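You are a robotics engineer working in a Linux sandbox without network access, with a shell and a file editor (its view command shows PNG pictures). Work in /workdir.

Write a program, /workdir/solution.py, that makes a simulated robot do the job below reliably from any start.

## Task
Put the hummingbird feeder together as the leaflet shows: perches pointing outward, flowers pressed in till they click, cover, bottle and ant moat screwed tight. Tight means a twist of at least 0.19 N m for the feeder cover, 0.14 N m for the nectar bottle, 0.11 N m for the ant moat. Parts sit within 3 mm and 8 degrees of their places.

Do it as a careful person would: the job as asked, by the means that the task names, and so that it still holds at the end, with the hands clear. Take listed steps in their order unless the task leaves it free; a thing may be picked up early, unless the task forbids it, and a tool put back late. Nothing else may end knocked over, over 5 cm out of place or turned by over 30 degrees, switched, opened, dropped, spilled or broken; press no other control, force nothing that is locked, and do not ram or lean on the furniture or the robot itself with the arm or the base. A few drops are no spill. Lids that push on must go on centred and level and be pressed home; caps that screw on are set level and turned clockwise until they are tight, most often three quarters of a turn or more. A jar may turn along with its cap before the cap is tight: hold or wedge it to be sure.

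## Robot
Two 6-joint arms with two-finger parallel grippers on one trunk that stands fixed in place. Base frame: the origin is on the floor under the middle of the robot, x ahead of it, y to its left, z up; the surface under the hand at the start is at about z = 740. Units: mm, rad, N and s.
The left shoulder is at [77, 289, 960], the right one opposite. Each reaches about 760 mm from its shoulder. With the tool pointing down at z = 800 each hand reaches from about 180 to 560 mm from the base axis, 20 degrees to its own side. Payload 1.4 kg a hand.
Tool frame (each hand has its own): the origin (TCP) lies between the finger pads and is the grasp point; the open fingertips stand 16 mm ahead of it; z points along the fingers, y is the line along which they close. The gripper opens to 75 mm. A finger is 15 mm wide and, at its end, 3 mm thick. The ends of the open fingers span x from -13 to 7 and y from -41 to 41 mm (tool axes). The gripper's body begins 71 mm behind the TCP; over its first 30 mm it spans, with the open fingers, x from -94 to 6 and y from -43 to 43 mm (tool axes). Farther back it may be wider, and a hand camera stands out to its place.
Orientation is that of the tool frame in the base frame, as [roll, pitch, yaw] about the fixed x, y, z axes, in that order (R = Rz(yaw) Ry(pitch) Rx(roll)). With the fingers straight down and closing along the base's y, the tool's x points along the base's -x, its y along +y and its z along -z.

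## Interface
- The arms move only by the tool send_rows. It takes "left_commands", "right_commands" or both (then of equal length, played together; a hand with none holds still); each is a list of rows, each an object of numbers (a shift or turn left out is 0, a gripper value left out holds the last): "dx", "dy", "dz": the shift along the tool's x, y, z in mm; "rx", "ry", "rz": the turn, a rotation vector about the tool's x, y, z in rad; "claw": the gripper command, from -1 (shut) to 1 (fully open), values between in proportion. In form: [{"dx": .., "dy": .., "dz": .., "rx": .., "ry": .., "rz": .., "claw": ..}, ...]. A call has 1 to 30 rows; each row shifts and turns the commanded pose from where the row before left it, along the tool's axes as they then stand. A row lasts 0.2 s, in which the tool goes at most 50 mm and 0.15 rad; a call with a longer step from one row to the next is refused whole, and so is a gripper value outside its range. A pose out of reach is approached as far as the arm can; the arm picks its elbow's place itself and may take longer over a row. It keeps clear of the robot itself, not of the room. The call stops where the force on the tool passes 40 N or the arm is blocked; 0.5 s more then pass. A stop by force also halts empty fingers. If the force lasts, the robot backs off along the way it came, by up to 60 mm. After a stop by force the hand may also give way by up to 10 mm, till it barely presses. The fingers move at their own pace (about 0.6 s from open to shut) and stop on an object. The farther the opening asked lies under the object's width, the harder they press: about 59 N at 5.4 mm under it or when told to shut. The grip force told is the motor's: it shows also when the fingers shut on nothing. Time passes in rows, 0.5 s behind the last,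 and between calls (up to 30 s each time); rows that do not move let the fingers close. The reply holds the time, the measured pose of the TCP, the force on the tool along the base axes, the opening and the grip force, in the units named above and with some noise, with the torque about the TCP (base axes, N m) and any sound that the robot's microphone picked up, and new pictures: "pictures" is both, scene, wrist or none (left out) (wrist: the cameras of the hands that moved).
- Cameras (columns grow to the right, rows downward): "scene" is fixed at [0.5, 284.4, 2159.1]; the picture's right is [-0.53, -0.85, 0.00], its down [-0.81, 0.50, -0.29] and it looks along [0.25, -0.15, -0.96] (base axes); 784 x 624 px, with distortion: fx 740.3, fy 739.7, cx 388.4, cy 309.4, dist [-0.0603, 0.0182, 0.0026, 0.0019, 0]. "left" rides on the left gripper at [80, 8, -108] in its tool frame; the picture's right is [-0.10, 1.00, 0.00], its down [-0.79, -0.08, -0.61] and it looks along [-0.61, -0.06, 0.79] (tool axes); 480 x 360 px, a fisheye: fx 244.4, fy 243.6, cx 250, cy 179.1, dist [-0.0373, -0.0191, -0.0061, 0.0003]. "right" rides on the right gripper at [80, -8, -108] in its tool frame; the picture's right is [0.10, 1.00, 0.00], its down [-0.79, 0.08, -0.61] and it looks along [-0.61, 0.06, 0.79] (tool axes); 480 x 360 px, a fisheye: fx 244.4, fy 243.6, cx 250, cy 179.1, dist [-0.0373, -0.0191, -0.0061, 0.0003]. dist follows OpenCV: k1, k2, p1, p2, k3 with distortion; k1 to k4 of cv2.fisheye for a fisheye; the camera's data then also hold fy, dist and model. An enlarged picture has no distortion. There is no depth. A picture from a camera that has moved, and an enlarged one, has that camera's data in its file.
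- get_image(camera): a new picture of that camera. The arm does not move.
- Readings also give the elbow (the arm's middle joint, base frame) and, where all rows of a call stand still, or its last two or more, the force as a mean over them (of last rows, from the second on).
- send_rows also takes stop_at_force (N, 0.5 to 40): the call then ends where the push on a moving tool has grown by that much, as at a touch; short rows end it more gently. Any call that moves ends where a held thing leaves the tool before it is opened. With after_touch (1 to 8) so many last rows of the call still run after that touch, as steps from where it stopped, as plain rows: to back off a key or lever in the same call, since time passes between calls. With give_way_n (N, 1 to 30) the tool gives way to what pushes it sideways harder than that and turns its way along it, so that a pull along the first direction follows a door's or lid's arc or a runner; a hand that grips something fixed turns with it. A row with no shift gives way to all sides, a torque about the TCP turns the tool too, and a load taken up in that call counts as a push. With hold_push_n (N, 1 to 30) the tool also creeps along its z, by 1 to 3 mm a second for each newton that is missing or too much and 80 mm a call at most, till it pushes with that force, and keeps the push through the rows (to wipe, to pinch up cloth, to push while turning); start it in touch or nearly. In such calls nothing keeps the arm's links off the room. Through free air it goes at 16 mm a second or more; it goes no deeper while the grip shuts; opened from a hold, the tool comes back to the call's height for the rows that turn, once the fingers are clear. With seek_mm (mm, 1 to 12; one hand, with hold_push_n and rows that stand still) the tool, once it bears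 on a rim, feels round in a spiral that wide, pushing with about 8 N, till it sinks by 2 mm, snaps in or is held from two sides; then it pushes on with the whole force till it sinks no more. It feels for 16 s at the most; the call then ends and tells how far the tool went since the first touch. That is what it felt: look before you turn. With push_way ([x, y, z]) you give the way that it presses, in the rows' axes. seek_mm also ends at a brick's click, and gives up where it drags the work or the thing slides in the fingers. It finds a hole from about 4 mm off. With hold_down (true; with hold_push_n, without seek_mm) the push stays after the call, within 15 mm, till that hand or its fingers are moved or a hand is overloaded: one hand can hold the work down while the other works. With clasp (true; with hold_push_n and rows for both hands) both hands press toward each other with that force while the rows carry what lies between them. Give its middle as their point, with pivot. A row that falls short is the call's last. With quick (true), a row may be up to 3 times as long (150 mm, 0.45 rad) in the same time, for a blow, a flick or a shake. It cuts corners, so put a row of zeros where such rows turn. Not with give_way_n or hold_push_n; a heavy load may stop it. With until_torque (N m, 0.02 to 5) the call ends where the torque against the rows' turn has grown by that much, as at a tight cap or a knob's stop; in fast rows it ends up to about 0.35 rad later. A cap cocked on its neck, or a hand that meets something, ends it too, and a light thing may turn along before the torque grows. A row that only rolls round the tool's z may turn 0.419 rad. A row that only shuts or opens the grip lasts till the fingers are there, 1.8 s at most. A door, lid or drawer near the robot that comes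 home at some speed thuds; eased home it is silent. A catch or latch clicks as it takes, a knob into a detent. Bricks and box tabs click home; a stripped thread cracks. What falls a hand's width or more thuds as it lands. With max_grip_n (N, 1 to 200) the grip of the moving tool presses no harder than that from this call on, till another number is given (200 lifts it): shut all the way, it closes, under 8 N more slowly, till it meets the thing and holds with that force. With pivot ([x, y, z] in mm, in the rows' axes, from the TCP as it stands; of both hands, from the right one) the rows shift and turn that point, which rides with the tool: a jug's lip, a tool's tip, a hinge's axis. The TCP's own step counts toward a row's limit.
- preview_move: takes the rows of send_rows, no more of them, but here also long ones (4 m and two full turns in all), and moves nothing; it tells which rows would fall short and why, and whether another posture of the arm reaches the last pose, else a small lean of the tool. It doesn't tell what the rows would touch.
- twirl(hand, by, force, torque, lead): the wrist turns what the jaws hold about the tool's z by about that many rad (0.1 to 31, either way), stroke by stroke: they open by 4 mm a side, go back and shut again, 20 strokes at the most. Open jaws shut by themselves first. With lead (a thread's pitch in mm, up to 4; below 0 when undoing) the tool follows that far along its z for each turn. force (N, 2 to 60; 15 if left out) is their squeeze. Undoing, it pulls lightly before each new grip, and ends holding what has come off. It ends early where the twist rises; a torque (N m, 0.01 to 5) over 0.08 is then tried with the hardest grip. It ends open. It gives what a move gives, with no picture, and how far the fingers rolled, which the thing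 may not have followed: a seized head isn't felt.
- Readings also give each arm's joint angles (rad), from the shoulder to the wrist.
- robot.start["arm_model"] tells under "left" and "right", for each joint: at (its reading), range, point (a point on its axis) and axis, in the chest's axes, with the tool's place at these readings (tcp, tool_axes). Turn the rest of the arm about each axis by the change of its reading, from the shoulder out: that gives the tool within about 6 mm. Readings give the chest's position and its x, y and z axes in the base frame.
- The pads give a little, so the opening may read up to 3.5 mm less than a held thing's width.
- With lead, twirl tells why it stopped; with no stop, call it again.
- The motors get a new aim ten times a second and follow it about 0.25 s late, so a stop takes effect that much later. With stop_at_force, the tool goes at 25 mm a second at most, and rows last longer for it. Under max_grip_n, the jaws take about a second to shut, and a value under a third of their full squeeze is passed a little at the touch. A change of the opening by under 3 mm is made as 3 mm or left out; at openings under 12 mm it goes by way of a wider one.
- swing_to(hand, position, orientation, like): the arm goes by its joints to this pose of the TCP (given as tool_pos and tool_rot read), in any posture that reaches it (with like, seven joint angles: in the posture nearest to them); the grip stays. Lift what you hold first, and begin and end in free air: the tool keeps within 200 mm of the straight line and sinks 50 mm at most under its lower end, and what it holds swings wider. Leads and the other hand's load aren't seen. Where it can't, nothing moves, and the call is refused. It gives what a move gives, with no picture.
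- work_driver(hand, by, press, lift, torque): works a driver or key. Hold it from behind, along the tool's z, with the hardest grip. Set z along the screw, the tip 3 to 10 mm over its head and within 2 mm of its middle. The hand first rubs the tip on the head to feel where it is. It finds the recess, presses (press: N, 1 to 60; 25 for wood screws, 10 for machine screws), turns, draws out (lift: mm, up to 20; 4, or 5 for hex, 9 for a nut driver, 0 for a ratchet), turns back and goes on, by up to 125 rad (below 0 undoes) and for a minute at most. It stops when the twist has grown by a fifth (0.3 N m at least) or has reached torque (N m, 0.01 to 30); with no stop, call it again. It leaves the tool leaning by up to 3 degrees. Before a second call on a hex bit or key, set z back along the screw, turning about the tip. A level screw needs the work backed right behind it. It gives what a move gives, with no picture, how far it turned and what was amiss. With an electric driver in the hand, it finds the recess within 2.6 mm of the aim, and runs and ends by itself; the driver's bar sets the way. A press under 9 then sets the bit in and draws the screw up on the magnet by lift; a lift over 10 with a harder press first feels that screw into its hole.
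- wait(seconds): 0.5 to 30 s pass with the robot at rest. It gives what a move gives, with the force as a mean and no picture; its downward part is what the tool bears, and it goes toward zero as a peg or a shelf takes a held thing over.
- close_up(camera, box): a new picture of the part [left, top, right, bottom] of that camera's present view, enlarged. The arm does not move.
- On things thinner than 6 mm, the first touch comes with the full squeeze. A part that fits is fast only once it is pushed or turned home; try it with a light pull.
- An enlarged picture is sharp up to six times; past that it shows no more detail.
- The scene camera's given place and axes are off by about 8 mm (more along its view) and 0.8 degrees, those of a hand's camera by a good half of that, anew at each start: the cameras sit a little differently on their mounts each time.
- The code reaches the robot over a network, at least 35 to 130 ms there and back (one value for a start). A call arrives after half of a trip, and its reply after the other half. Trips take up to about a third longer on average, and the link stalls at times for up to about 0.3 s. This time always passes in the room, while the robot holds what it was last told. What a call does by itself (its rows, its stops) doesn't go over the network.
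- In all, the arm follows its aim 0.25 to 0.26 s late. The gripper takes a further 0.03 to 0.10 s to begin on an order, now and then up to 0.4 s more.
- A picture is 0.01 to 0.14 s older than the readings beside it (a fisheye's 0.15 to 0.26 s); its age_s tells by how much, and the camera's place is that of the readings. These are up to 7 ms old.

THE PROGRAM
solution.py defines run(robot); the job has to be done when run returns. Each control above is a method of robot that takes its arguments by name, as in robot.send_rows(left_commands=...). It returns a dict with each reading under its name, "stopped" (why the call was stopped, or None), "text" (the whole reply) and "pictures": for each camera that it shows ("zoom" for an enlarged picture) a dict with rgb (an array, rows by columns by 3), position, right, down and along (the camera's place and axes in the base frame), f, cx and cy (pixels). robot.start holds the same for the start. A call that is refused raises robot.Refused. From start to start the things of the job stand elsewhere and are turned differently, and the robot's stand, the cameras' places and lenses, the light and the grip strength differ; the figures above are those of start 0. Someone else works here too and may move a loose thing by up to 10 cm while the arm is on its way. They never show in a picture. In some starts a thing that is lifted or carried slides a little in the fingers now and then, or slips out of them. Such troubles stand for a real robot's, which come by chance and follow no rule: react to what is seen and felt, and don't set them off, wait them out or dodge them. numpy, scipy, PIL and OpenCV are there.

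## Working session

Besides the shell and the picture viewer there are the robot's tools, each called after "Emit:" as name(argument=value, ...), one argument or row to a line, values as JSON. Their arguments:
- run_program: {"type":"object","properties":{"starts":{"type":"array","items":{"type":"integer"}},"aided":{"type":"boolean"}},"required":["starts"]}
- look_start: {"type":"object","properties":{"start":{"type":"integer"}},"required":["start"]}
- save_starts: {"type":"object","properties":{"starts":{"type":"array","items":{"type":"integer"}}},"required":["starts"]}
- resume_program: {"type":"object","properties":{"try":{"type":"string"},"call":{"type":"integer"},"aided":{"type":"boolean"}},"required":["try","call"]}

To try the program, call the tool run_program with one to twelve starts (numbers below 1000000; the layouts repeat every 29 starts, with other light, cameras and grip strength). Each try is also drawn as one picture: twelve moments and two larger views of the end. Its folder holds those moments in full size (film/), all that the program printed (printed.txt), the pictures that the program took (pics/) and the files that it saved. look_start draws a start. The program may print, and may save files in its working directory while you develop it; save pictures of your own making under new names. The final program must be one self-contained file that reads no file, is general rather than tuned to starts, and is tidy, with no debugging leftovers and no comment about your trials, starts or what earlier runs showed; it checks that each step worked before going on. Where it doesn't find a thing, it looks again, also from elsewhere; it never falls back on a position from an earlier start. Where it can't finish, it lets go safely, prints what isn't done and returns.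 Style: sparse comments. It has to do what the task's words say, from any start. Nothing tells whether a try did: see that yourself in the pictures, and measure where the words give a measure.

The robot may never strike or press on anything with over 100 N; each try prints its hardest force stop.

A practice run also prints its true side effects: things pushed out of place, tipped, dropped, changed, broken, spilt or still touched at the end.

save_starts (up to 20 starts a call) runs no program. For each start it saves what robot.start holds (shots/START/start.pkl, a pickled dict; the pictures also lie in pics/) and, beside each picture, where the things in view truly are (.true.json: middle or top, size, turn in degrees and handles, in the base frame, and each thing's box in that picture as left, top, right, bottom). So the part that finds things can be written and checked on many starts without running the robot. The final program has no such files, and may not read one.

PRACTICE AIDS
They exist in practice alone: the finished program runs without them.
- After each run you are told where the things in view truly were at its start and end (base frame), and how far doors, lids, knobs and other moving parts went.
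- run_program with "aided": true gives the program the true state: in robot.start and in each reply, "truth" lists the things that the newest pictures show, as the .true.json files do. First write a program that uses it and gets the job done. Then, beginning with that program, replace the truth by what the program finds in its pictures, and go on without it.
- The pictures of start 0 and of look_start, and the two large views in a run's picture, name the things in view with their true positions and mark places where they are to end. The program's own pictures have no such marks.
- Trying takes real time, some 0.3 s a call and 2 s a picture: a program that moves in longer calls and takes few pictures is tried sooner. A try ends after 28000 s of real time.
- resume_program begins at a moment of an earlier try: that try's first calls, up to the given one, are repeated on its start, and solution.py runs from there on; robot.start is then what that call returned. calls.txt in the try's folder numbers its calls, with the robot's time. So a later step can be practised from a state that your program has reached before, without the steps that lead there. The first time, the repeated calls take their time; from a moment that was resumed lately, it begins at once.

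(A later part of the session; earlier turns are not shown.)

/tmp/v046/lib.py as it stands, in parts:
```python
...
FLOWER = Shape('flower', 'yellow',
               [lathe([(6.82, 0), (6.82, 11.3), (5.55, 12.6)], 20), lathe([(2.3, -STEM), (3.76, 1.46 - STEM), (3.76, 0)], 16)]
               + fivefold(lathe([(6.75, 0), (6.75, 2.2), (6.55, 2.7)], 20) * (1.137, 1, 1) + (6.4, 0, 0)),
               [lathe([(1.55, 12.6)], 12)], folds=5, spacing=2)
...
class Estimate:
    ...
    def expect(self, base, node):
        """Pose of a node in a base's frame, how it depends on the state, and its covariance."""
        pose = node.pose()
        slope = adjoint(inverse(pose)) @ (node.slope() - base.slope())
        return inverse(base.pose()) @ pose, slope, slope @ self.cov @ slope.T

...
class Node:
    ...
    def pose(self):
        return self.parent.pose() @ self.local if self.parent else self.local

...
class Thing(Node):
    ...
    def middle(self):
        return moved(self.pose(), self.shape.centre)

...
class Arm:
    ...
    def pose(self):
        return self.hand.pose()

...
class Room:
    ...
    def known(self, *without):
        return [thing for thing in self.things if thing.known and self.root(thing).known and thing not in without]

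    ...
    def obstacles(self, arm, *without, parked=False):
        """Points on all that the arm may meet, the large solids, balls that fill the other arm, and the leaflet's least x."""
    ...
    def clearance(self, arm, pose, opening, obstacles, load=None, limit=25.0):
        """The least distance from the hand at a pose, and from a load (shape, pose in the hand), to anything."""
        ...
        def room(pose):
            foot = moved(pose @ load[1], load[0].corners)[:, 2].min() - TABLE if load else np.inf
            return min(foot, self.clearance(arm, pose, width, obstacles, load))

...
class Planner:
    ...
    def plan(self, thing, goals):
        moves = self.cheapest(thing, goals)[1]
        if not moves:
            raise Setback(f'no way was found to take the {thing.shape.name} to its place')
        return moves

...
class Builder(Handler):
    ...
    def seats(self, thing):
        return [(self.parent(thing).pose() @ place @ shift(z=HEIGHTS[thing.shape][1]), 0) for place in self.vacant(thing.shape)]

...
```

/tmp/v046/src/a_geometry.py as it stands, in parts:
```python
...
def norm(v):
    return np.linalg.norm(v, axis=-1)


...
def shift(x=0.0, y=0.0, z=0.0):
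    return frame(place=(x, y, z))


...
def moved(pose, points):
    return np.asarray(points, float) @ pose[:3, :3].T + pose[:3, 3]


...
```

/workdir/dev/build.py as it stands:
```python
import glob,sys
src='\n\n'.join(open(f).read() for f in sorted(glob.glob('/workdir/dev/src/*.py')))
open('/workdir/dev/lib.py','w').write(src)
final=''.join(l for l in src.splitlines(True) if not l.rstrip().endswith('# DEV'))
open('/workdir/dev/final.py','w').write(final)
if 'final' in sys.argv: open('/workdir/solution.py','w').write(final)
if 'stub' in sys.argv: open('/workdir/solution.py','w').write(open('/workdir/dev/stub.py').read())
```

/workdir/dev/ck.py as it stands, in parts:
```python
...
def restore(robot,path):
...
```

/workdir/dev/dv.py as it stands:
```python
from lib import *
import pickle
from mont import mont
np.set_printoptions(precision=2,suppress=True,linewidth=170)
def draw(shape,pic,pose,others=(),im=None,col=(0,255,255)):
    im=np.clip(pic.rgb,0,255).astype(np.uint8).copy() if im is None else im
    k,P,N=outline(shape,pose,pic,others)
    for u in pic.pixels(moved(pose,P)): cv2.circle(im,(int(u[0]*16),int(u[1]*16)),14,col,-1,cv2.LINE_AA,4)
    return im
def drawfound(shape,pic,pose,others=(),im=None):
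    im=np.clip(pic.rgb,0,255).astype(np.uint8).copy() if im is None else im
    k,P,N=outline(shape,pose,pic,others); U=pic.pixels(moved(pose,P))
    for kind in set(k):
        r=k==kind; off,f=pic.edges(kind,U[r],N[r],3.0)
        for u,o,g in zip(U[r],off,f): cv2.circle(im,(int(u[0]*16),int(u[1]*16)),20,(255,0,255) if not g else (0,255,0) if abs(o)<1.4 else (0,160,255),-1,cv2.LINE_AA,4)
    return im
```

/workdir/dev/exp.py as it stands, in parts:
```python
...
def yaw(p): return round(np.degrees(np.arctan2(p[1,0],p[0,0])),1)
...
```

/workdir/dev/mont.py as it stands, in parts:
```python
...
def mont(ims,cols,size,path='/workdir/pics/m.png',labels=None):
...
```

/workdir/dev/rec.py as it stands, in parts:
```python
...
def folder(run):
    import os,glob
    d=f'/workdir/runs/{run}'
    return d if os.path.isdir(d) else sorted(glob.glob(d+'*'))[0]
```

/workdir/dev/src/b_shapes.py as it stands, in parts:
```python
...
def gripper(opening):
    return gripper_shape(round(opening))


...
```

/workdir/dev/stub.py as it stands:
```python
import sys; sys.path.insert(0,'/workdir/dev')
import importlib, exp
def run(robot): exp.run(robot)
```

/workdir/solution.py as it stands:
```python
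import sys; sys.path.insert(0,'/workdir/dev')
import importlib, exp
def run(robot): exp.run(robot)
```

```bash
cd /workdir/dev; python build.py; cat > t27.py <<'E'
from exp import *
for r,n,p in ((7,388,(552,406)),(10,401,(376,241)),(12,455,(538,310))):
    job=ck.restore(None,folder(f'046_start{r}')+f'/ck_{n}.pkl'); room=job.room
    t=min([t for t in room.known() if t.shape is FLOWER],key=lambda t:norm(t.middle()[:2]-p))
    arm,grip,take,leave,_=job.planner.plan(t,job.seats(t))[0]
    ob=room.obstacles(arm,t,parked=True)
    print(r,t.middle().round(1),room.board.pose()[:3,3].round(1),grip.opening,take[:3,3].round(1),yaw(take),[round(room.clearance(arm,take@shift(z=-b),grip.opening,ob),1) for b in (0,20)],moved(take,gripper(29).corners)[:,2].min().round(1))
    print(np.sqrt(np.diag(room.estimate.expect(room.board,t)[2])).round(1))
E
python t27.py
```

```text
7 [549.1 406.9 759.6] [474.3 384.7 740. ] 29 [549.8 406.1 779.7] -69.8 [np.float64(4.2), np.float64(24.1)] 763.6
[0.7 2.6 7.8 0.6 0.6 0.6]
10 [375.9 240.8 750.4] [450.  389.3 740.1] 29 [374.6 242.  770.5] 103.8 [np.float64(3.7), np.float64(15.2)] 754.4
[0.4 0.4 0.7 0.6 0.6 0.5]
12 [535.3 308.1 759.5] [454.9 288.2 740.1] 29 [534.7 308.8 779.6] 86.2 [np.float64(4.0), np.float64(23.9)] 763.4
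[2.7 0.7 7.8 0.6 0.6 0.5]
```

```bash
cd /workdir/dev; ./seg 046_start11 536 548 140 | cut -c1-130 | head; ./seg 046_start13 560 582 140 | cut -c1-130 | head -20;  ./seg 046_start16 600 624 140 | cut -c1-130 | head -20; python - <<'E'
from calls import *
ims=[]
for r,n in ((11,539),(13,579),(16,621),(13,49),(14,451),(17,179),(17,305),(15,361)):
    f=sorted(glob.glob(f'/workdir/runs/046_start{r}/ov_*.jpg'),key=lambda f:abs(int(f.split('_')[-1][:-4])-n+.3))[0]; ims.append(cv2.imread(f)[...,::-1])
mont(ims,4,320)
E
```

```text
 look 536 left flower True [ 0.96 0. 0.99 86.5 ] [375.1 -53.4 775.3] 0.5
 check flower True [ 0.15 0.02 0.47 0.15 -0.56 119.68]
CHECKPOINT 536 None
 plan 536 bottle [('right', 'main', 49, 40, ([348., -20., 880.]))]
 look 539 right bottle False [ 0.35 -2.3 13.95] [ 475.9 -481.6 768.8] 88.4
SETBACK 539 the bottle is not where it was
 discover scene bottle [ 556. -435. 772.] [ 0.88 64.19 2.04] True
 plan 545 bottle [('right', 'main', 50, 40, ([348., -20., 880.]))]
 look 547 right bottle True [11.06 0. 0.9 37.64] [ 562.3 -433.5 767.6] 89.2
 look 560 left flower True [ 2.21 0. 0.99 86.88] [377.7 -86.7 775.1] 0.4
 check flower True [-0.25 -0.27 0.25 0.42 -0.28 19.9 ]
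CHECKPOINT 560 None
 plan 560 bottle [('right', 'main', 31, 30, ([ 491., -258., 770.])), ('right', 'main', 40, 50, ([352., -48., 877.]))]
 look 563 right bottle True [15.28 0. 0.85 34.76] [ 624.9 -213.7 766.9] 89.7
 look 565 right bottle None [ 0.56 0.98 -2.25] [ 624.9 -213.7 766.9] 89.7
 aimed 568 [-1.02 0.95 -1.04 -0.23 0.04 0.18]
 gripped 569 bottle 54.7 55.4 0.0 [-3.6, -1.3, 1.0]
 look 571 right bottle None [0.57 0.24] [ 625.5 -214.1 785.3] 89.7
 plan 571 bottle [('right', 'main', 31, 30, ([ 493., -269., 768.])), ('right', 'main', 40, 50, ([352., -48., 877.]))]
 look 573 right bottle False [ 0.35 -13.56] [ 489.9 -260.8 794. ] 90.8
 look 579 right bottle False [ 0.64 9.52 -1.83] [ 490.2 -263.8 766.4] 89.5
SETBACK 579 the bottle is not where it was
 discover right bottle [ 481. -228. 772.] [ 0.58 3.25 -2.42] False
 discover scene bottle [ 499. -267. 772.] [ 0.85 58.25 -2.02] True
 look 600 right flower True [ 1.21 0. 1. 86.12] [ 485.9 -141. 775.2] 0.6
 check flower True [ 0.33 0.08 0.51 -0.57 -0.33 79.38]
CHECKPOINT 600 None
 plan 600 bottle [('left', 'main', 52, 50, ([399., 131., 769.])), ('right', 'main', 40, 50, ([ 444., -123., 879.]))]
 look 604 left bottle True [ 0. 0. 0.88 33.86] [698.4 53. 766.9] 89.9
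 plan 604 bottle [('left', 'main', 50, 40, ([ 445., -124., 905.]))]
 flipped bottle -24.180730318111934 4.783742211297286
 look 606 left bottle None [ 0.83 4.77 -0.94] [689.4 61.9 767. ] 89.8
 plan 606 bottle [('left', 'main', 50, 50, ([399., 131., 769.])), ('right', 'main', 40, 50, ([ 444., -123., 879.]))]
 look 608 left bottle None [ 0.82 4.54 -0.88] [689.4 61.9 767. ] 89.8
 look 610 left bottle None [ 0.72 2.51 -1.05] [689.4 61.9 767. ] 89.8
 aimed 611 [-0.11 -0.09 0.23 -0.23 0.23 -0.08]
 gripped 612 bottle 54.8 55.4 0.4 [-4.2, 0.6, 2.6]
 look 614 left bottle None [0.9 4.7] [686.4 62.9 783. ] 90.5
 plan 614 bottle [('left', 'main', 50, 50, ([399., 131., 768.])), ('right', 'main', 40, 50, ([ 444., -123., 879.]))]
 look 616 left bottle None [0.89 4.51] [403.2 115.9 789.2] 91.1
 look 621 left bottle False [ 0.24 -5.12 -0.36] [402.9 112.8 766.8] 89.7
SETBACK 621 the bottle is not where it was
 discover scene bottle [421. 103. 772.] [ 0.81 50.68 -1.66] True
```

View /workdir/pics/m.png

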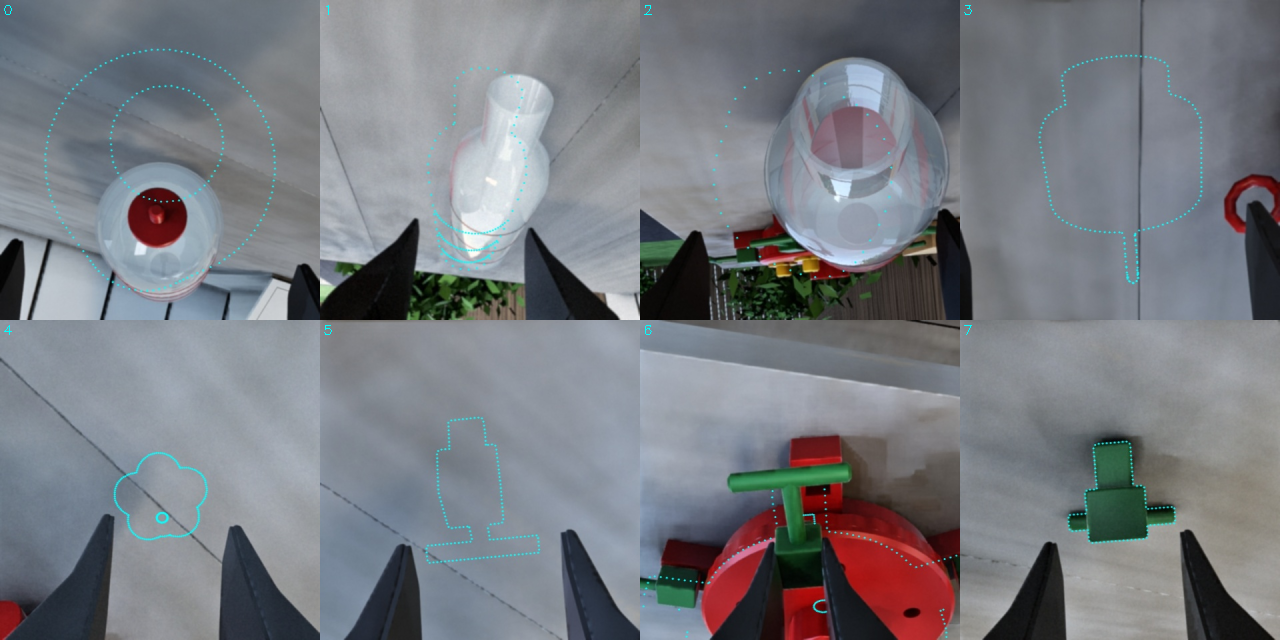

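```bash
cd /workdir/dev; ./seg 046_start16 628 720 140 | cut -c1-110 | grep -v "^ discover" | head -75; python calls.py 046_start16 p 320 642 643 646 647 648 649 650 651
```

```text
 plan 632 bottle [('right', 'main', 40, 50, ([ 444., -123., 879.]))]
 look 636 right bottle True [ 2.92 0. 0.85 50.51] [419.5 119.6 767.3] 90.0
 look 638 right bottle True [ 5.54 0. 0.77 28.89] [419.4 119.7 767.1] 90.1
 aimed 640 [-0.31 -0.55 -0.43 0.01 0.11 -0.05]
 gripped 641 bottle 54.8 55.4 0.0 [-5.3, -4.4, 2.4]
 look 643 right bottle False [ 0.31 -42.34] [421.3 120.9 788.9] 90.1
 plan 643 bottle [('right', 'main', 41, 50, ([ 445., -123., 879.]))]
 look 646 right bottle False [ 0.09 -50.32] [ 441.6 -124.8 895.5] 1.1
 look 647 right basin True [ 1.35 0. 1. 16.08] [ 450.4 -126.3 753.4] 0.0
 over 647 [-2.89 -4.18 14.8 -0.35 1.07 -0.84]
 look 649 right basin True [ 4.99 0. 0.94 35.3 ] [ 450.4 -126.2 753.4] 0.0
 over 649 [ 0.43 -0.88 -0.85 -1.06 -0.04 0.53]
 look 651 right basin True [ 2.08 0. 0.94 34.47] [ 450.4 -126.2 753.4] 0.0
 over 651 [ 0.13 0.14 -0.04 -0.27 0.1 0.41]
 look 653 right basin True [ 3.24 0. 0.94 33.73] [ 450.4 -126.2 753.4] 0.0
 over 653 [ 0.46 -0.43 -1.1 -0.46 -0.05 0.03]
 look 655 right basin True [ 1.19 0. 0.94 33.97] [ 450.4 -126.2 753.4] 0.0
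 over 655 [ 0.05 -0.67 -1.5 -0.01 0.02 0.23]
 look 657 right basin True [ 1.29 0. 0.95 34.32] [ 450.4 -126.2 753.4] 0.0
 over 657 [ 1.17 -0.02 0.22 -0.06 -0.14 -0.06]
 look 659 right basin True [ 1.92 0. 0.96 34.37] [ 450.4 -126.1 753.4] 0.0
 over 659 [-0.12 0.72 -0.34 0.23 0. -0.04]
 down 660 31.0 26.6 [-0.6, -0.2, 3.8] 
 look 662 right bottle False [ 0.07 -51.07] [ 447.1 -125. 877.9] 2.2
 look 663 right basin True [ 1.98 0. 0.98 34.33] [ 450.4 -126.2 753.4] 0.0
 misjudged 663 [4.49 2.8 1.37] [ 0.16 0.03 -0.99]
 look 665 right bottle False [ 0.06 -52.44] [ 446.5 -124.6 881.2] 1.5
 look 666 right basin True [ 6.17 0. 0.96 34.34] [ 450.4 -126.2 753.4] 0.0
 over 666 [ 2.46 2. -1.01 0.85 -1.18 0.23]
 look 668 right basin True [9.44 0. 1. 9.9 ] [ 450.4 -126.1 753.4] 0.0
 over 668 [-0.38 -0.53 1.01 -0.53 0.56 -0.24]
 look 670 right basin True [ 1.47 0. 0.94 35.09] [ 450.4 -126.1 753.4] 0.0
 over 670 [-0.3 -1.65 0.39 -0.58 0.55 -0.08]
 look 672 right basin True [ 0.83 0. 1. 10.35] [ 450.4 -126.1 753.4] 0.0
 over 672 [-1.71 -0.46 -0.8 -0.08 0.66 0.07]
 look 674 right basin True [ 0.39 0. 1. 10.35] [ 450.4 -126.1 753.4] 0.0
 over 674 [-1.73 -0.7 -1.97 -0.29 0.38 0.07]
 look 676 right basin True [ 1.57 0. 0.96 35.94] [ 450.4 -126.1 753.4] 0.0
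 over 676 [ 0.9 -0.77 0.16 -0.23 -0.07 -0.13]
 look 678 right basin True [ 0.94 0. 0.95 34.05] [ 450.4 -126.1 753.4] 0.0
 over 678 [ 0.96 0.69 1.54 0.01 -0.11 0.03]
 down 679 29.4 26.6 [-1.1, -1.2, 5.0] 
 look 681 right bottle False [ 0.06 -52.64] [ 447. -125.1 877.7] 2.0
 look 682 right basin True [13.26 0. 0.96 34.84] [ 450.4 -126.2 753.4] 0.0
 misjudged 682 [3.34 1.89 1.13] [ 0.16 0.02 -0.99]
 look 684 right bottle False [ 0.07 -52.56] [ 446.5 -123.5 883.3] 1.5
 look 685 right basin True [ 6.48 0. 0.96 33.48] [ 450.4 -126.2 753.4] 0.0
 over 685 [ 1.66 2.23 1.21 0.71 -1.22 0.01]
 look 687 right basin True [18.08 0. 0.95 34.4 ] [ 450.4 -126.1 753.4] 0.0
 over 687 [ 0.33 -1.45 0.2 -0.27 0.61 -0.12]
 look 689 right basin True [ 1.05 0. 0.93 34.21] [ 450.4 -126.1 753.4] 0.0
 over 689 [-0.4 -1.65 -0.75 -0.71 0.41 -0.05]
 look 691 right basin True [ 1.49 0. 1. 10.35] [ 450.4 -126.1 753.4] 0.0
 over 691 [-1.51 0.39 -0.35 0.13 0.72 0.17]
 down 692 30.1 26.6 [-0.9, -1.5, 4.6] 
 look 694 right bottle False [ 0.07 -52.62] [ 446.2 -124.7 878.4] 1.1
 look 695 right basin True [ 5.19 0. 0.96 35.01] [ 450.4 -126.1 753.4] 0.0
 misjudged 695 [1.72 1.5 1.73] [ 0.14 0.02 -0.99]
 look 697 right bottle False [ 0.06 -51.92] [ 447.1 -123.2 881.6] 0.9
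 look 698 right basin True [ 9.17 0. 0.98 35.74] [ 450.4 -126.2 753.4] 0.0
 over 698 [ 0.2 3.03 -0.62 0.82 -0.38 0.17]
 look 700 right basin True [15.54 0. 0.95 36.37] [ 450.4 -126.1 753.4] 0.0
 over 700 [ 0.66 -2.8 2.8 -0.71 0.55 -0.2 ]
 look 702 right basin True [ 4.16 0. 1. 10.35] [ 450.4 -126.1 753.4] 0.0
 over 702 [-1.55 -1.84 -1.67 -0.5 0.64 0.2 ]
 look 704 right basin True [1.33 0. 1. 9.9 ] [ 450.3 -126.1 753.4] 0.0
 over 704 [-1.24 0.24 -1.18 0.11 0.14 -0.05]
 look 706 right basin True [ 1.55 0. 0.96 34.9 ] [ 450.3 -126. 753.4] 0.0
 over 706 [-0.2 0.75 0.86 -0.01 0.25 0.13]
 look 708 right basin True [ 2.56 0. 0.93 33.02] [ 450.3 -126.1 753.4] 0.0
 over 708 [-0.78 -0.46 -1.33 -0.14 0.03 -0.1 ]
 look 710 right basin True [ 0.73 0. 0.96 34.44] [ 450.3 -126. 753.4] 0.0
 over 710 [-0.45 1. 0.53 -0.03 0.05 0.07]
 down 711 29.6 26.6 [0.1, -0.9, 4.8] 
 look 713 right bottle False [ 0.06 -53.02] [ 447.2 -123.8 877.9] 2.0
```

View /workdir/pics/m.png

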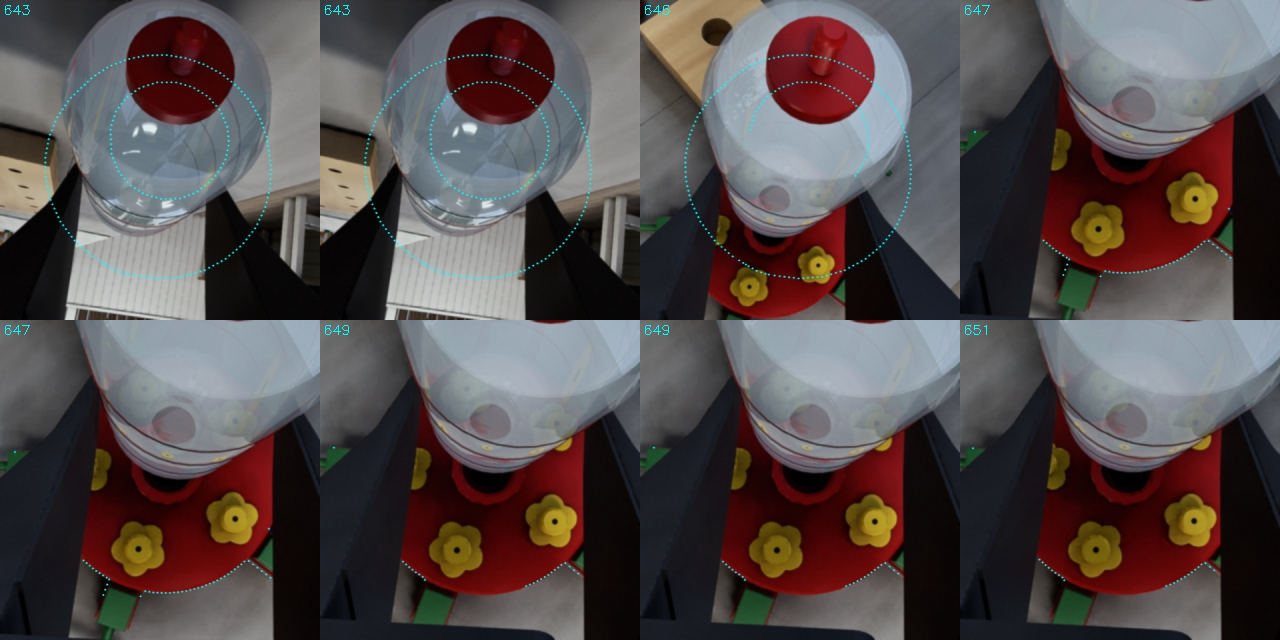

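```bash
cd /workdir/dev; ls; wc -l src/*; cat build.py; cat ed.py
```

```text
__pycache__
a.txt
b.txt
ba.py
base.py
build.py
cal10.pkl
cal18.pkl
cal2.pkl
cal8.pkl
calls.py
ck.py
cur.py
cur_perch.py
dump.py
dv.py
ed.py
ev.py
exp.py
fake.py
final.py
fit0.py
g1.py
g2.py
g3.py
g4.py
g4b.py
lg
lib.py
mont.py
obs.pkl
rec.py
rp.py
seg
sfit.py
sfit2.py
sm.py
src
stub.py
t1.py
t10.py
t11.py
t12.py
t13.py
t14.py
t15.py
t16.py
t17.py
t18.py
t19.py
t2.py
t20.py
t21.py
t22.py
t23.py
t24.py
t25.py
t26.py
t27.py
t3.py
t4.py
t5.py
t6.py
t7.py
t8.py
t9.py
tn.py
tr.py
truth.py
v1.py
   152 src/a_geometry.py
   153 src/b_shapes.py
   254 src/c_vision.py
   132 src/d_estimate.py
   132 src/e_arm.py
   420 src/f_room.py
   254 src/g_plan.py
   277 src/h_job.py
   441 src/i_feeder.py
  2215 total
import glob,sys
src='\n\n'.join(open(f).read() for f in sorted(glob.glob('/workdir/dev/src/*.py')))
open('/workdir/dev/lib.py','w').write(src)
final=''.join(l for l in src.splitlines(True) if not l.rstrip().endswith('# DEV'))
open('/workdir/dev/final.py','w').write(final)
if 'final' in sys.argv: open('/workdir/solution.py','w').write(final)
if 'stub' in sys.argv: open('/workdir/solution.py','w').write(open('/workdir/dev/stub.py').read())
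def sub(p,*pairs):
    p='/workdir/dev/src/'+p+'.py'; s=open(p).read()
    for a,b in pairs:
        assert s.count(a)==1,(p,a,s.count(a))
        s=s.replace(a,b)
    open(p,'w').write(s)
def cut(p,a,b,new):
    p='/workdir/dev/src/'+p+'.py'; s=open(p).read(); i=s.index(a); j=s.index(b,i) if b else len(s)
    open(p,'w').write(s[:i]+new+s[j:])
```

```bash
cd /workdir/dev; cat src/a_geometry* src/b_shapes*
```

```text
"""Assembles the hummingbird feeder: cover, perches, flowers, bottle, ant moat.

Lengths are in mm and angles in degrees; poses are 4 x 4 matrices.
"""
import contextlib
import copy
import functools
import itertools
import ck  # DEV

import cv2
import numpy as np
from scipy.ndimage import map_coordinates
from scipy.spatial import ConvexHull, cKDTree
from scipy.spatial.transform import Rotation

TABLE = 740.0
SIDE = {'left': 1.0, 'right': -1.0}
X, Y, Z = range(3)
FIFTHS = np.arange(5) * 72.0


class Setback(Exception):
    """A step went wrong, but may be tried again."""


class Unfinished(Exception):
    """The job cannot go on."""


# ---------------------------------------------------------------- geometry

def norm(v):
    return np.linalg.norm(v, axis=-1)


def unit(v):
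    return v / np.maximum(norm(v), 1e-9)[..., None]


def frame(rotation=np.eye(3), place=(0, 0, 0)):
    pose = np.eye(4)
    pose[:3, :3], pose[:3, 3] = rotation, place
    return pose


def shift(x=0.0, y=0.0, z=0.0):
    return frame(place=(x, y, z))


def turn(axis, angle):
    angle = np.radians(angle)
    pose = np.tile(np.eye(4), np.shape(angle) + (1, 1))
    a, b = (axis + 1) % 3, (axis + 2) % 3
    pose[..., a, a] = pose[..., b, b] = np.cos(angle)
    pose[..., b, a] = np.sin(angle)
    pose[..., a, b] = -np.sin(angle)
    return pose


def inverse(pose):
    return np.linalg.inv(pose)


def moved(pose, points):
    return np.asarray(points, float) @ pose[:3, :3].T + pose[:3, 3]


def twist(step):
    return frame(cv2.Rodrigues(np.radians(np.array(step[3:], float)))[0], step[:3])


def untwist(pose):
    return np.r_[pose[:3, 3], np.degrees(Rotation.from_matrix(pose[:3, :3]).as_rotvec())]


def gap(a, b):
    """Distance and angle between two poses."""
    step = untwist(inverse(a) @ b)
    return norm(step[:3]), norm(step[3:])


def alike(a, b, distance=12, angle=14):
    return all(np.less(gap(a, b), (distance, angle)))


def adjoint(pose):
    rotation = pose[:3, :3]
    lever = np.radians(np.cross(pose[:3, 3], rotation.T).T)
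    return np.block([[rotation, lever], [np.zeros((3, 3)), rotation]])


def tilt(pose):
    return np.degrees(np.arccos(np.clip(pose[..., 2, 2], -1, 1)))


def levelled(pose):
    """The pose with its z axis set upright by the least turn."""
    axis = unit(np.cross(pose[:3, 2], (0, 0, 1.0)))
    return frame(twist(np.r_[0, 0, 0, axis * tilt(pose)])[:3, :3] @ pose[:3, :3], pose[:3, 3])


def pointing_down(place, yaw=0.0, lean=0.0, roll=0.0):
    """Tool pose with the fingers down, leaning by lean towards the heading yaw."""
    return shift(*place) @ turn(Z, yaw) @ turn(Y, 180 - lean) @ turn(Z, roll)


# -------------------------------------------------------------- kinematics

JOINTS = ((Z, (0, 0, 0)), (Y, (20, 0, 0)), (Y, (0, 0, 264)),
          (Y, (-60, 0, 245)), (X, (0, 0, 74)), (Z, (0, 0, 35.3)))
FLANGE = shift(44, 0, 131)
LOWEST = np.array([-148.0, -28, 17, -88, -88, -118])
HIGHEST = np.array([148.0, 118, 175, 88, 88, 118])
MASSES = ((1, 1.2, (0, 0, 132)), (2, 1.0, (-50, 0, 125)), (3, 0.45, (0, 0, 60)),
          (4, 0.4, (0, 0, 20)), (5, 0.75, (5, 0, 40)))


def links(angles):
    """Frames of the six joints and the tool, in the shoulder's frame."""
    pose, frames = np.eye(4), []
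    for (axis, offset), angle in zip(JOINTS, np.moveaxis(angles, -1, 0)):
        pose = pose @ shift(*offset) @ turn(axis, angle)
        frames.append(pose)
    return frames + [pose @ FLANGE]


def joint_angles(pose):
    """Angles that reach tool poses in the shoulder's frame, and the stretch to spare."""
    wrist = pose[..., :3, 3] - 44 * pose[..., :3, 0] - 166.3 * pose[..., :3, 2]
    swing = np.degrees(np.arctan2(wrist[..., 1], wrist[..., 0]))
    hand = turn(Z, -swing) @ pose
    pitch = np.arctan2(hand[..., 0, 2], hand[..., 2, 2]) % (2 * np.pi)
    out = norm(wrist[..., :2]) - 20 - 74 * np.sin(pitch)
    up = wrist[..., 2] - 74 * np.cos(pitch)
    upper, fore = 264.0, np.hypot(60, 245)
    bend = np.arccos(np.clip((out ** 2 + up ** 2 - upper ** 2 - fore ** 2) / (2 * upper * fore), -1, 1))
    lift = np.arctan2(out, up) - np.arctan2(fore * np.sin(bend), upper + fore * np.cos(bend))
    elbow = bend + np.arctan2(60, 245)
    rest = np.degrees([lift, elbow, pitch - lift - elbow, -np.arcsin(np.clip(hand[..., 1, 2], -1, 1)),
                       np.arctan2(hand[..., 1, 0], hand[..., 1, 1])])
    return np.stack([swing, *rest], -1), upper + fore - np.hypot(out, up)


def weight_torques(angles):
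    frames, torques = links(angles), np.zeros(6)
    for link, mass, middle in MASSES:
        place = moved(frames[link], middle)
        for j in range(link + 1):
            axis, lever = frames[j][:3, JOINTS[j][0]], place - frames[j][:3, 3]
            torques[j] += (axis[1] * lever[0] - axis[0] * lever[1]) * mass * 0.00981
    return torques
# ------------------------------------------------------------------ shapes

def lathe(profile, sides=32, centre=(0, 0)):
    angle = np.arange(sides) * 2 * np.pi / sides
    ring = np.c_[np.cos(angle), np.sin(angle)] * 2 / (1 + np.cos(np.pi / sides))
    return np.vstack([np.c_[centre + radius * ring, np.full(sides, z)] for radius, z in profile])


def box(xs, ys, zs):
    return np.array(list(itertools.product(xs, ys, zs)), float)


def bevelled(xs, ys, zs, bevel):
    bounds = np.array([xs, ys, zs])
    return np.vstack([box(*(bounds + np.outer(inset, (bevel, -bevel)))) for inset in 1 - np.eye(3)])


def rod(start, end, radius, sides=12):
    along = np.subtract(end, start)
    axes = np.linalg.svd(along[None])[2][::-1].T
    axes[:, 2] = unit(along)
    return moved(frame(axes, start), lathe([(radius, 0), (radius, norm(along))], sides))


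def fivefold(points):
    return [moved(turn(Z, angle), points) for angle in FIFTHS]


class Convex:
    def __init__(self, corners, colour=None):
        self.corners, self.colour = corners, colour
        self.low, self.high = corners.min(0), corners.max(0)
        self.centre, self.radius = (self.low + self.high) / 2, norm(self.high - self.low) / 2
        hull = ConvexHull(corners)
        self.faces, self.planes = corners[hull.simplices], np.unique(hull.equations.round(4), axis=0)

    def entry(self, eye, rays):
        """How many of their lengths the rays run before they enter."""
        slope = rays @ self.planes[:, :3].T
        run = -(self.planes[:, :3] @ eye + self.planes[:, 3]) / np.where(slope == 0, 1e-12, slope)
        near, far = np.where(slope < 0, run, -np.inf).max(1), np.where(slope < 0, np.inf, run).min(1)
        return np.where((0 < near) & (near < far), near, np.inf)

    def distance(self, points, limit):
        inside = (points > self.low - limit) & (points < self.high + limit)
        near = points[inside[:, 0] & inside[:, 1] & inside[:, 2]]
        return (near @ self.planes[:, :3].T + self.planes[:, 3]).max(1).min(initial=limit)

    def surface(self, spacing):
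        points = [self.corners]
        for face in self.faces:
            count = int(norm(face - np.roll(face, 1, 0)).max() / spacing * 1.5) + 1
            a, b = np.nonzero(np.tri(count + 1))
            points.append(np.c_[count - a, a - b, b] @ face / count)
        points = np.vstack(points)
        return points[np.unique((points / spacing).round(), axis=0, return_index=True)[1]]


class Shape:
    """Convex pieces, with the dark holes and red rings drawn on them."""

    def __init__(self, name, colour, pieces, holes=(), rings=(), pale=(), folds=1, spacing=3.0):
        self.name, self.colour, self.holes, self.rings = name, colour, list(holes), rings
        self.symmetries = turn(Z, np.arange(folds) * 360 / folds)
        self.pieces = [Convex(p, colour) for p in pieces] + [Convex(p, 'pale') for p in pale]
        self.corners = np.vstack([piece.corners for piece in self.pieces])
        self.centre = (self.corners.min(0) + self.corners.max(0)) / 2
        self.radius = norm(self.corners - self.centre).max()
        self.hull = self.corners[ConvexHull(self.corners).vertices]
        self.spacing, self.core = spacing, max(self.pieces, key=lambda piece: piece.radius)

    def surface(self):
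        return np.vstack([piece.surface(self.spacing) for piece in self.pieces])

    def carrying(self, parts):
        """A copy that includes other shapes, given with their poses on this one and whether their turn is known."""
        whole = copy.copy(self)
        whole.pieces = self.pieces + [Convex(moved(pose, piece.corners), piece.colour)
                                      for shape, pose, _ in parts for piece in shape.pieces]
        whole.holes = self.holes + [moved(pose, hole) for shape, pose, sure in parts if sure for hole in shape.holes]
        return whole

    def nearest(self, pose, other):
        """Of the poses that look just like pose, the one most like other."""
        twins = pose @ self.symmetries
        return twins[(twins[:, :3, :3] * other[:3, :3]).sum((1, 2)).argmax()]

    def resting(self, pose, place, floor=TABLE):
        """The shape, turned as pose, with its middle over place and its foot on the floor."""
        corners = self.corners @ pose[:3, :3].T
        middle = pose[:2, :3] @ self.centre
        return frame(pose[:3, :3], (*(place[:2] - middle), floor - corners[:, 2].min()))


LUG_RADIUS, LUG_TOP = 74.3, 15.25
PORT_RADIUS, COVER_FACE, SOCKET_TOP = 43.5, 11.9, 29.2
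PEG, STEM = 11.73, 8.2
MOAT_RING = [(7.75 * np.cos(a), 0, 56 + 7.75 * np.sin(a)) for a in np.arange(13) * np.pi / 6]

BASIN = Shape('basin', 'red',
              [lathe([(59.3, 3.2), (59.3, 26.6)], 48)] + fivefold(box((54, 87), (-9.75, 9.75), (0, LUG_TOP))),
              fivefold(box((LUG_RADIUS - 4.1, LUG_RADIUS + 4.1), (-5.06, 5.06), [LUG_TOP])), folds=5, spacing=4)
COVER = Shape('cover', 'red',
              [lathe([(64.2, 0), (64.2, 9.9), (62.2, COVER_FACE)], 48), lathe([(18.4, COVER_FACE), (18.4, SOCKET_TOP)])],
              fivefold(lathe([(4.1, COVER_FACE)], 16, (PORT_RADIUS, 0))) + [lathe([(13.3, SOCKET_TOP)], 24)],
              folds=5, spacing=4)
PERCH = Shape('perch', 'green',
              [bevelled((-6.57, 12.03), (-7.8, 7.8), (0, 13.74), 0.63), bevelled((-3.62, 3.62), (-4.81, 4.81), (-PEG, 1), 0.69),
               rod((11, 0, 7.88), (35.95, 0, 7.88), 2.68), rod((35.95, -17.63, 7.88), (35.95, 17.63, 7.88), 2.68)], spacing=2)
FLOWER = Shape('flower', 'yellow',
               [lathe([(6.82, 0), (6.82, 11.3), (5.55, 12.6)], 20), lathe([(2.3, -STEM), (3.76, 1.46 - STEM), (3.76, 0)], 16)]
               + fivefold(lathe([(6.75, 0), (6.75, 2.2), (6.55, 2.7)], 20) * (1.137, 1, 1) + (6.4, 0, 0)),
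               [lathe([(1.55, 12.6)], 12)], folds=5, spacing=2)
BOTTLE = Shape('bottle', 'red', [lathe([(2.65, 162.6), (2.65, 172.3), (1.9, 173.4)], 12), lathe([(11.8, 158), (11.8, 162.6)], 20)],
               rings=[(27.75, 67.2), (27.75, 95.4), (27.75, 123.4)], folds=72, spacing=5,
               pale=[lathe([(13, 0), (13, 23.8)]), lathe([(13, 23.8), (23.9, 30.7), (27, 38.6), (27.7, 48.3), (27.7, 146.2),
                                                          (23.8, 154.3), (11, 157.9)])])
MOAT = Shape('moat', 'red',
             [lathe([(13.8, 0), (13.8, 12)]), lathe([(20.8, 12), (22.1, 14.7), (22.1, 34.8)]), rod((0, 0, 34.8), (0, 0, 48.3), 2.2)]
             + [rod(a, b, 1.72, 6) for a, b in zip(MOAT_RING, MOAT_RING[1:])], folds=2)
BOARD = Shape('board', 'wood', [box((-134, 134), (-64.4, 64.4), (1, 19.3))], folds=2, spacing=5)
BLOCK = Shape('block', 'wood', [box((-49.3, 49.3), (-44.3, 44.3), (2, 29.5))], [lathe([(13.4, 29.5)], 24)], folds=2, spacing=5)

# Sections through a finger: z, front x, back x, outer y, inner y.
FINGER = ((16, 4.9, -6.8, 2.5, 0), (15, 5.9, -7.8, 2.7, 0), (-10, 5.4, -27.7, 7.5, 0.5), (-28, 6.3, -45.7, 14.2, 2.1),
          (-42, 6.1, -68, 20.5, 2), (-50, 7, -92, 24, 0), (-64, 7, -92, 24, 0))
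MOUNT = {'left': frame(cv2.Rodrigues(np.array([-0.4955, -0.5472, 1.6019]))[0], (79.8, 8, -108.1)),
         'right': frame(cv2.Rodrigues(np.array([-0.5334, -0.4834, 1.4164]))[0], (79.8, -8, -108.8))}


def fingers(opening, spans=((0, 3), (2, 4), (3, 5), (4, 7)), fullness=0.5):
    return [np.array([(x, side * (opening / 2 + y), z) for z, front, back, outer, inner in FINGER[first:last]
                      for x, y in ((front, inner), (back, inner), (front, outer),
                                   (front - 3 + fullness * (back - front), outer))])
            for side in (1, -1) for first, last in spans]


def pad_depth(points):
    """How far points in the tool's frame lie inside the outline of the finger pads."""
    x, z = points[:, 0], points[:, 2]
    return np.minimum(np.minimum(16 - z, 5.7 - x), 0.78 * x - 0.62 * z + 15.4)


def gripper(opening):
    return gripper_shape(round(opening))


@functools.cache
def gripper_shape(opening):
    body = [box((-97, 12), (-46, 46), (-100, -59)), lathe([(38, -175), (38, -100)], 10, (-44, 0)),
            box((42, 100), (-22, 22), (-132, -101)), box((0, 42), (-14, 14), (-140, -108))]
    return Shape('gripper', 'black', fingers(opening) + body, spacing=20)
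```

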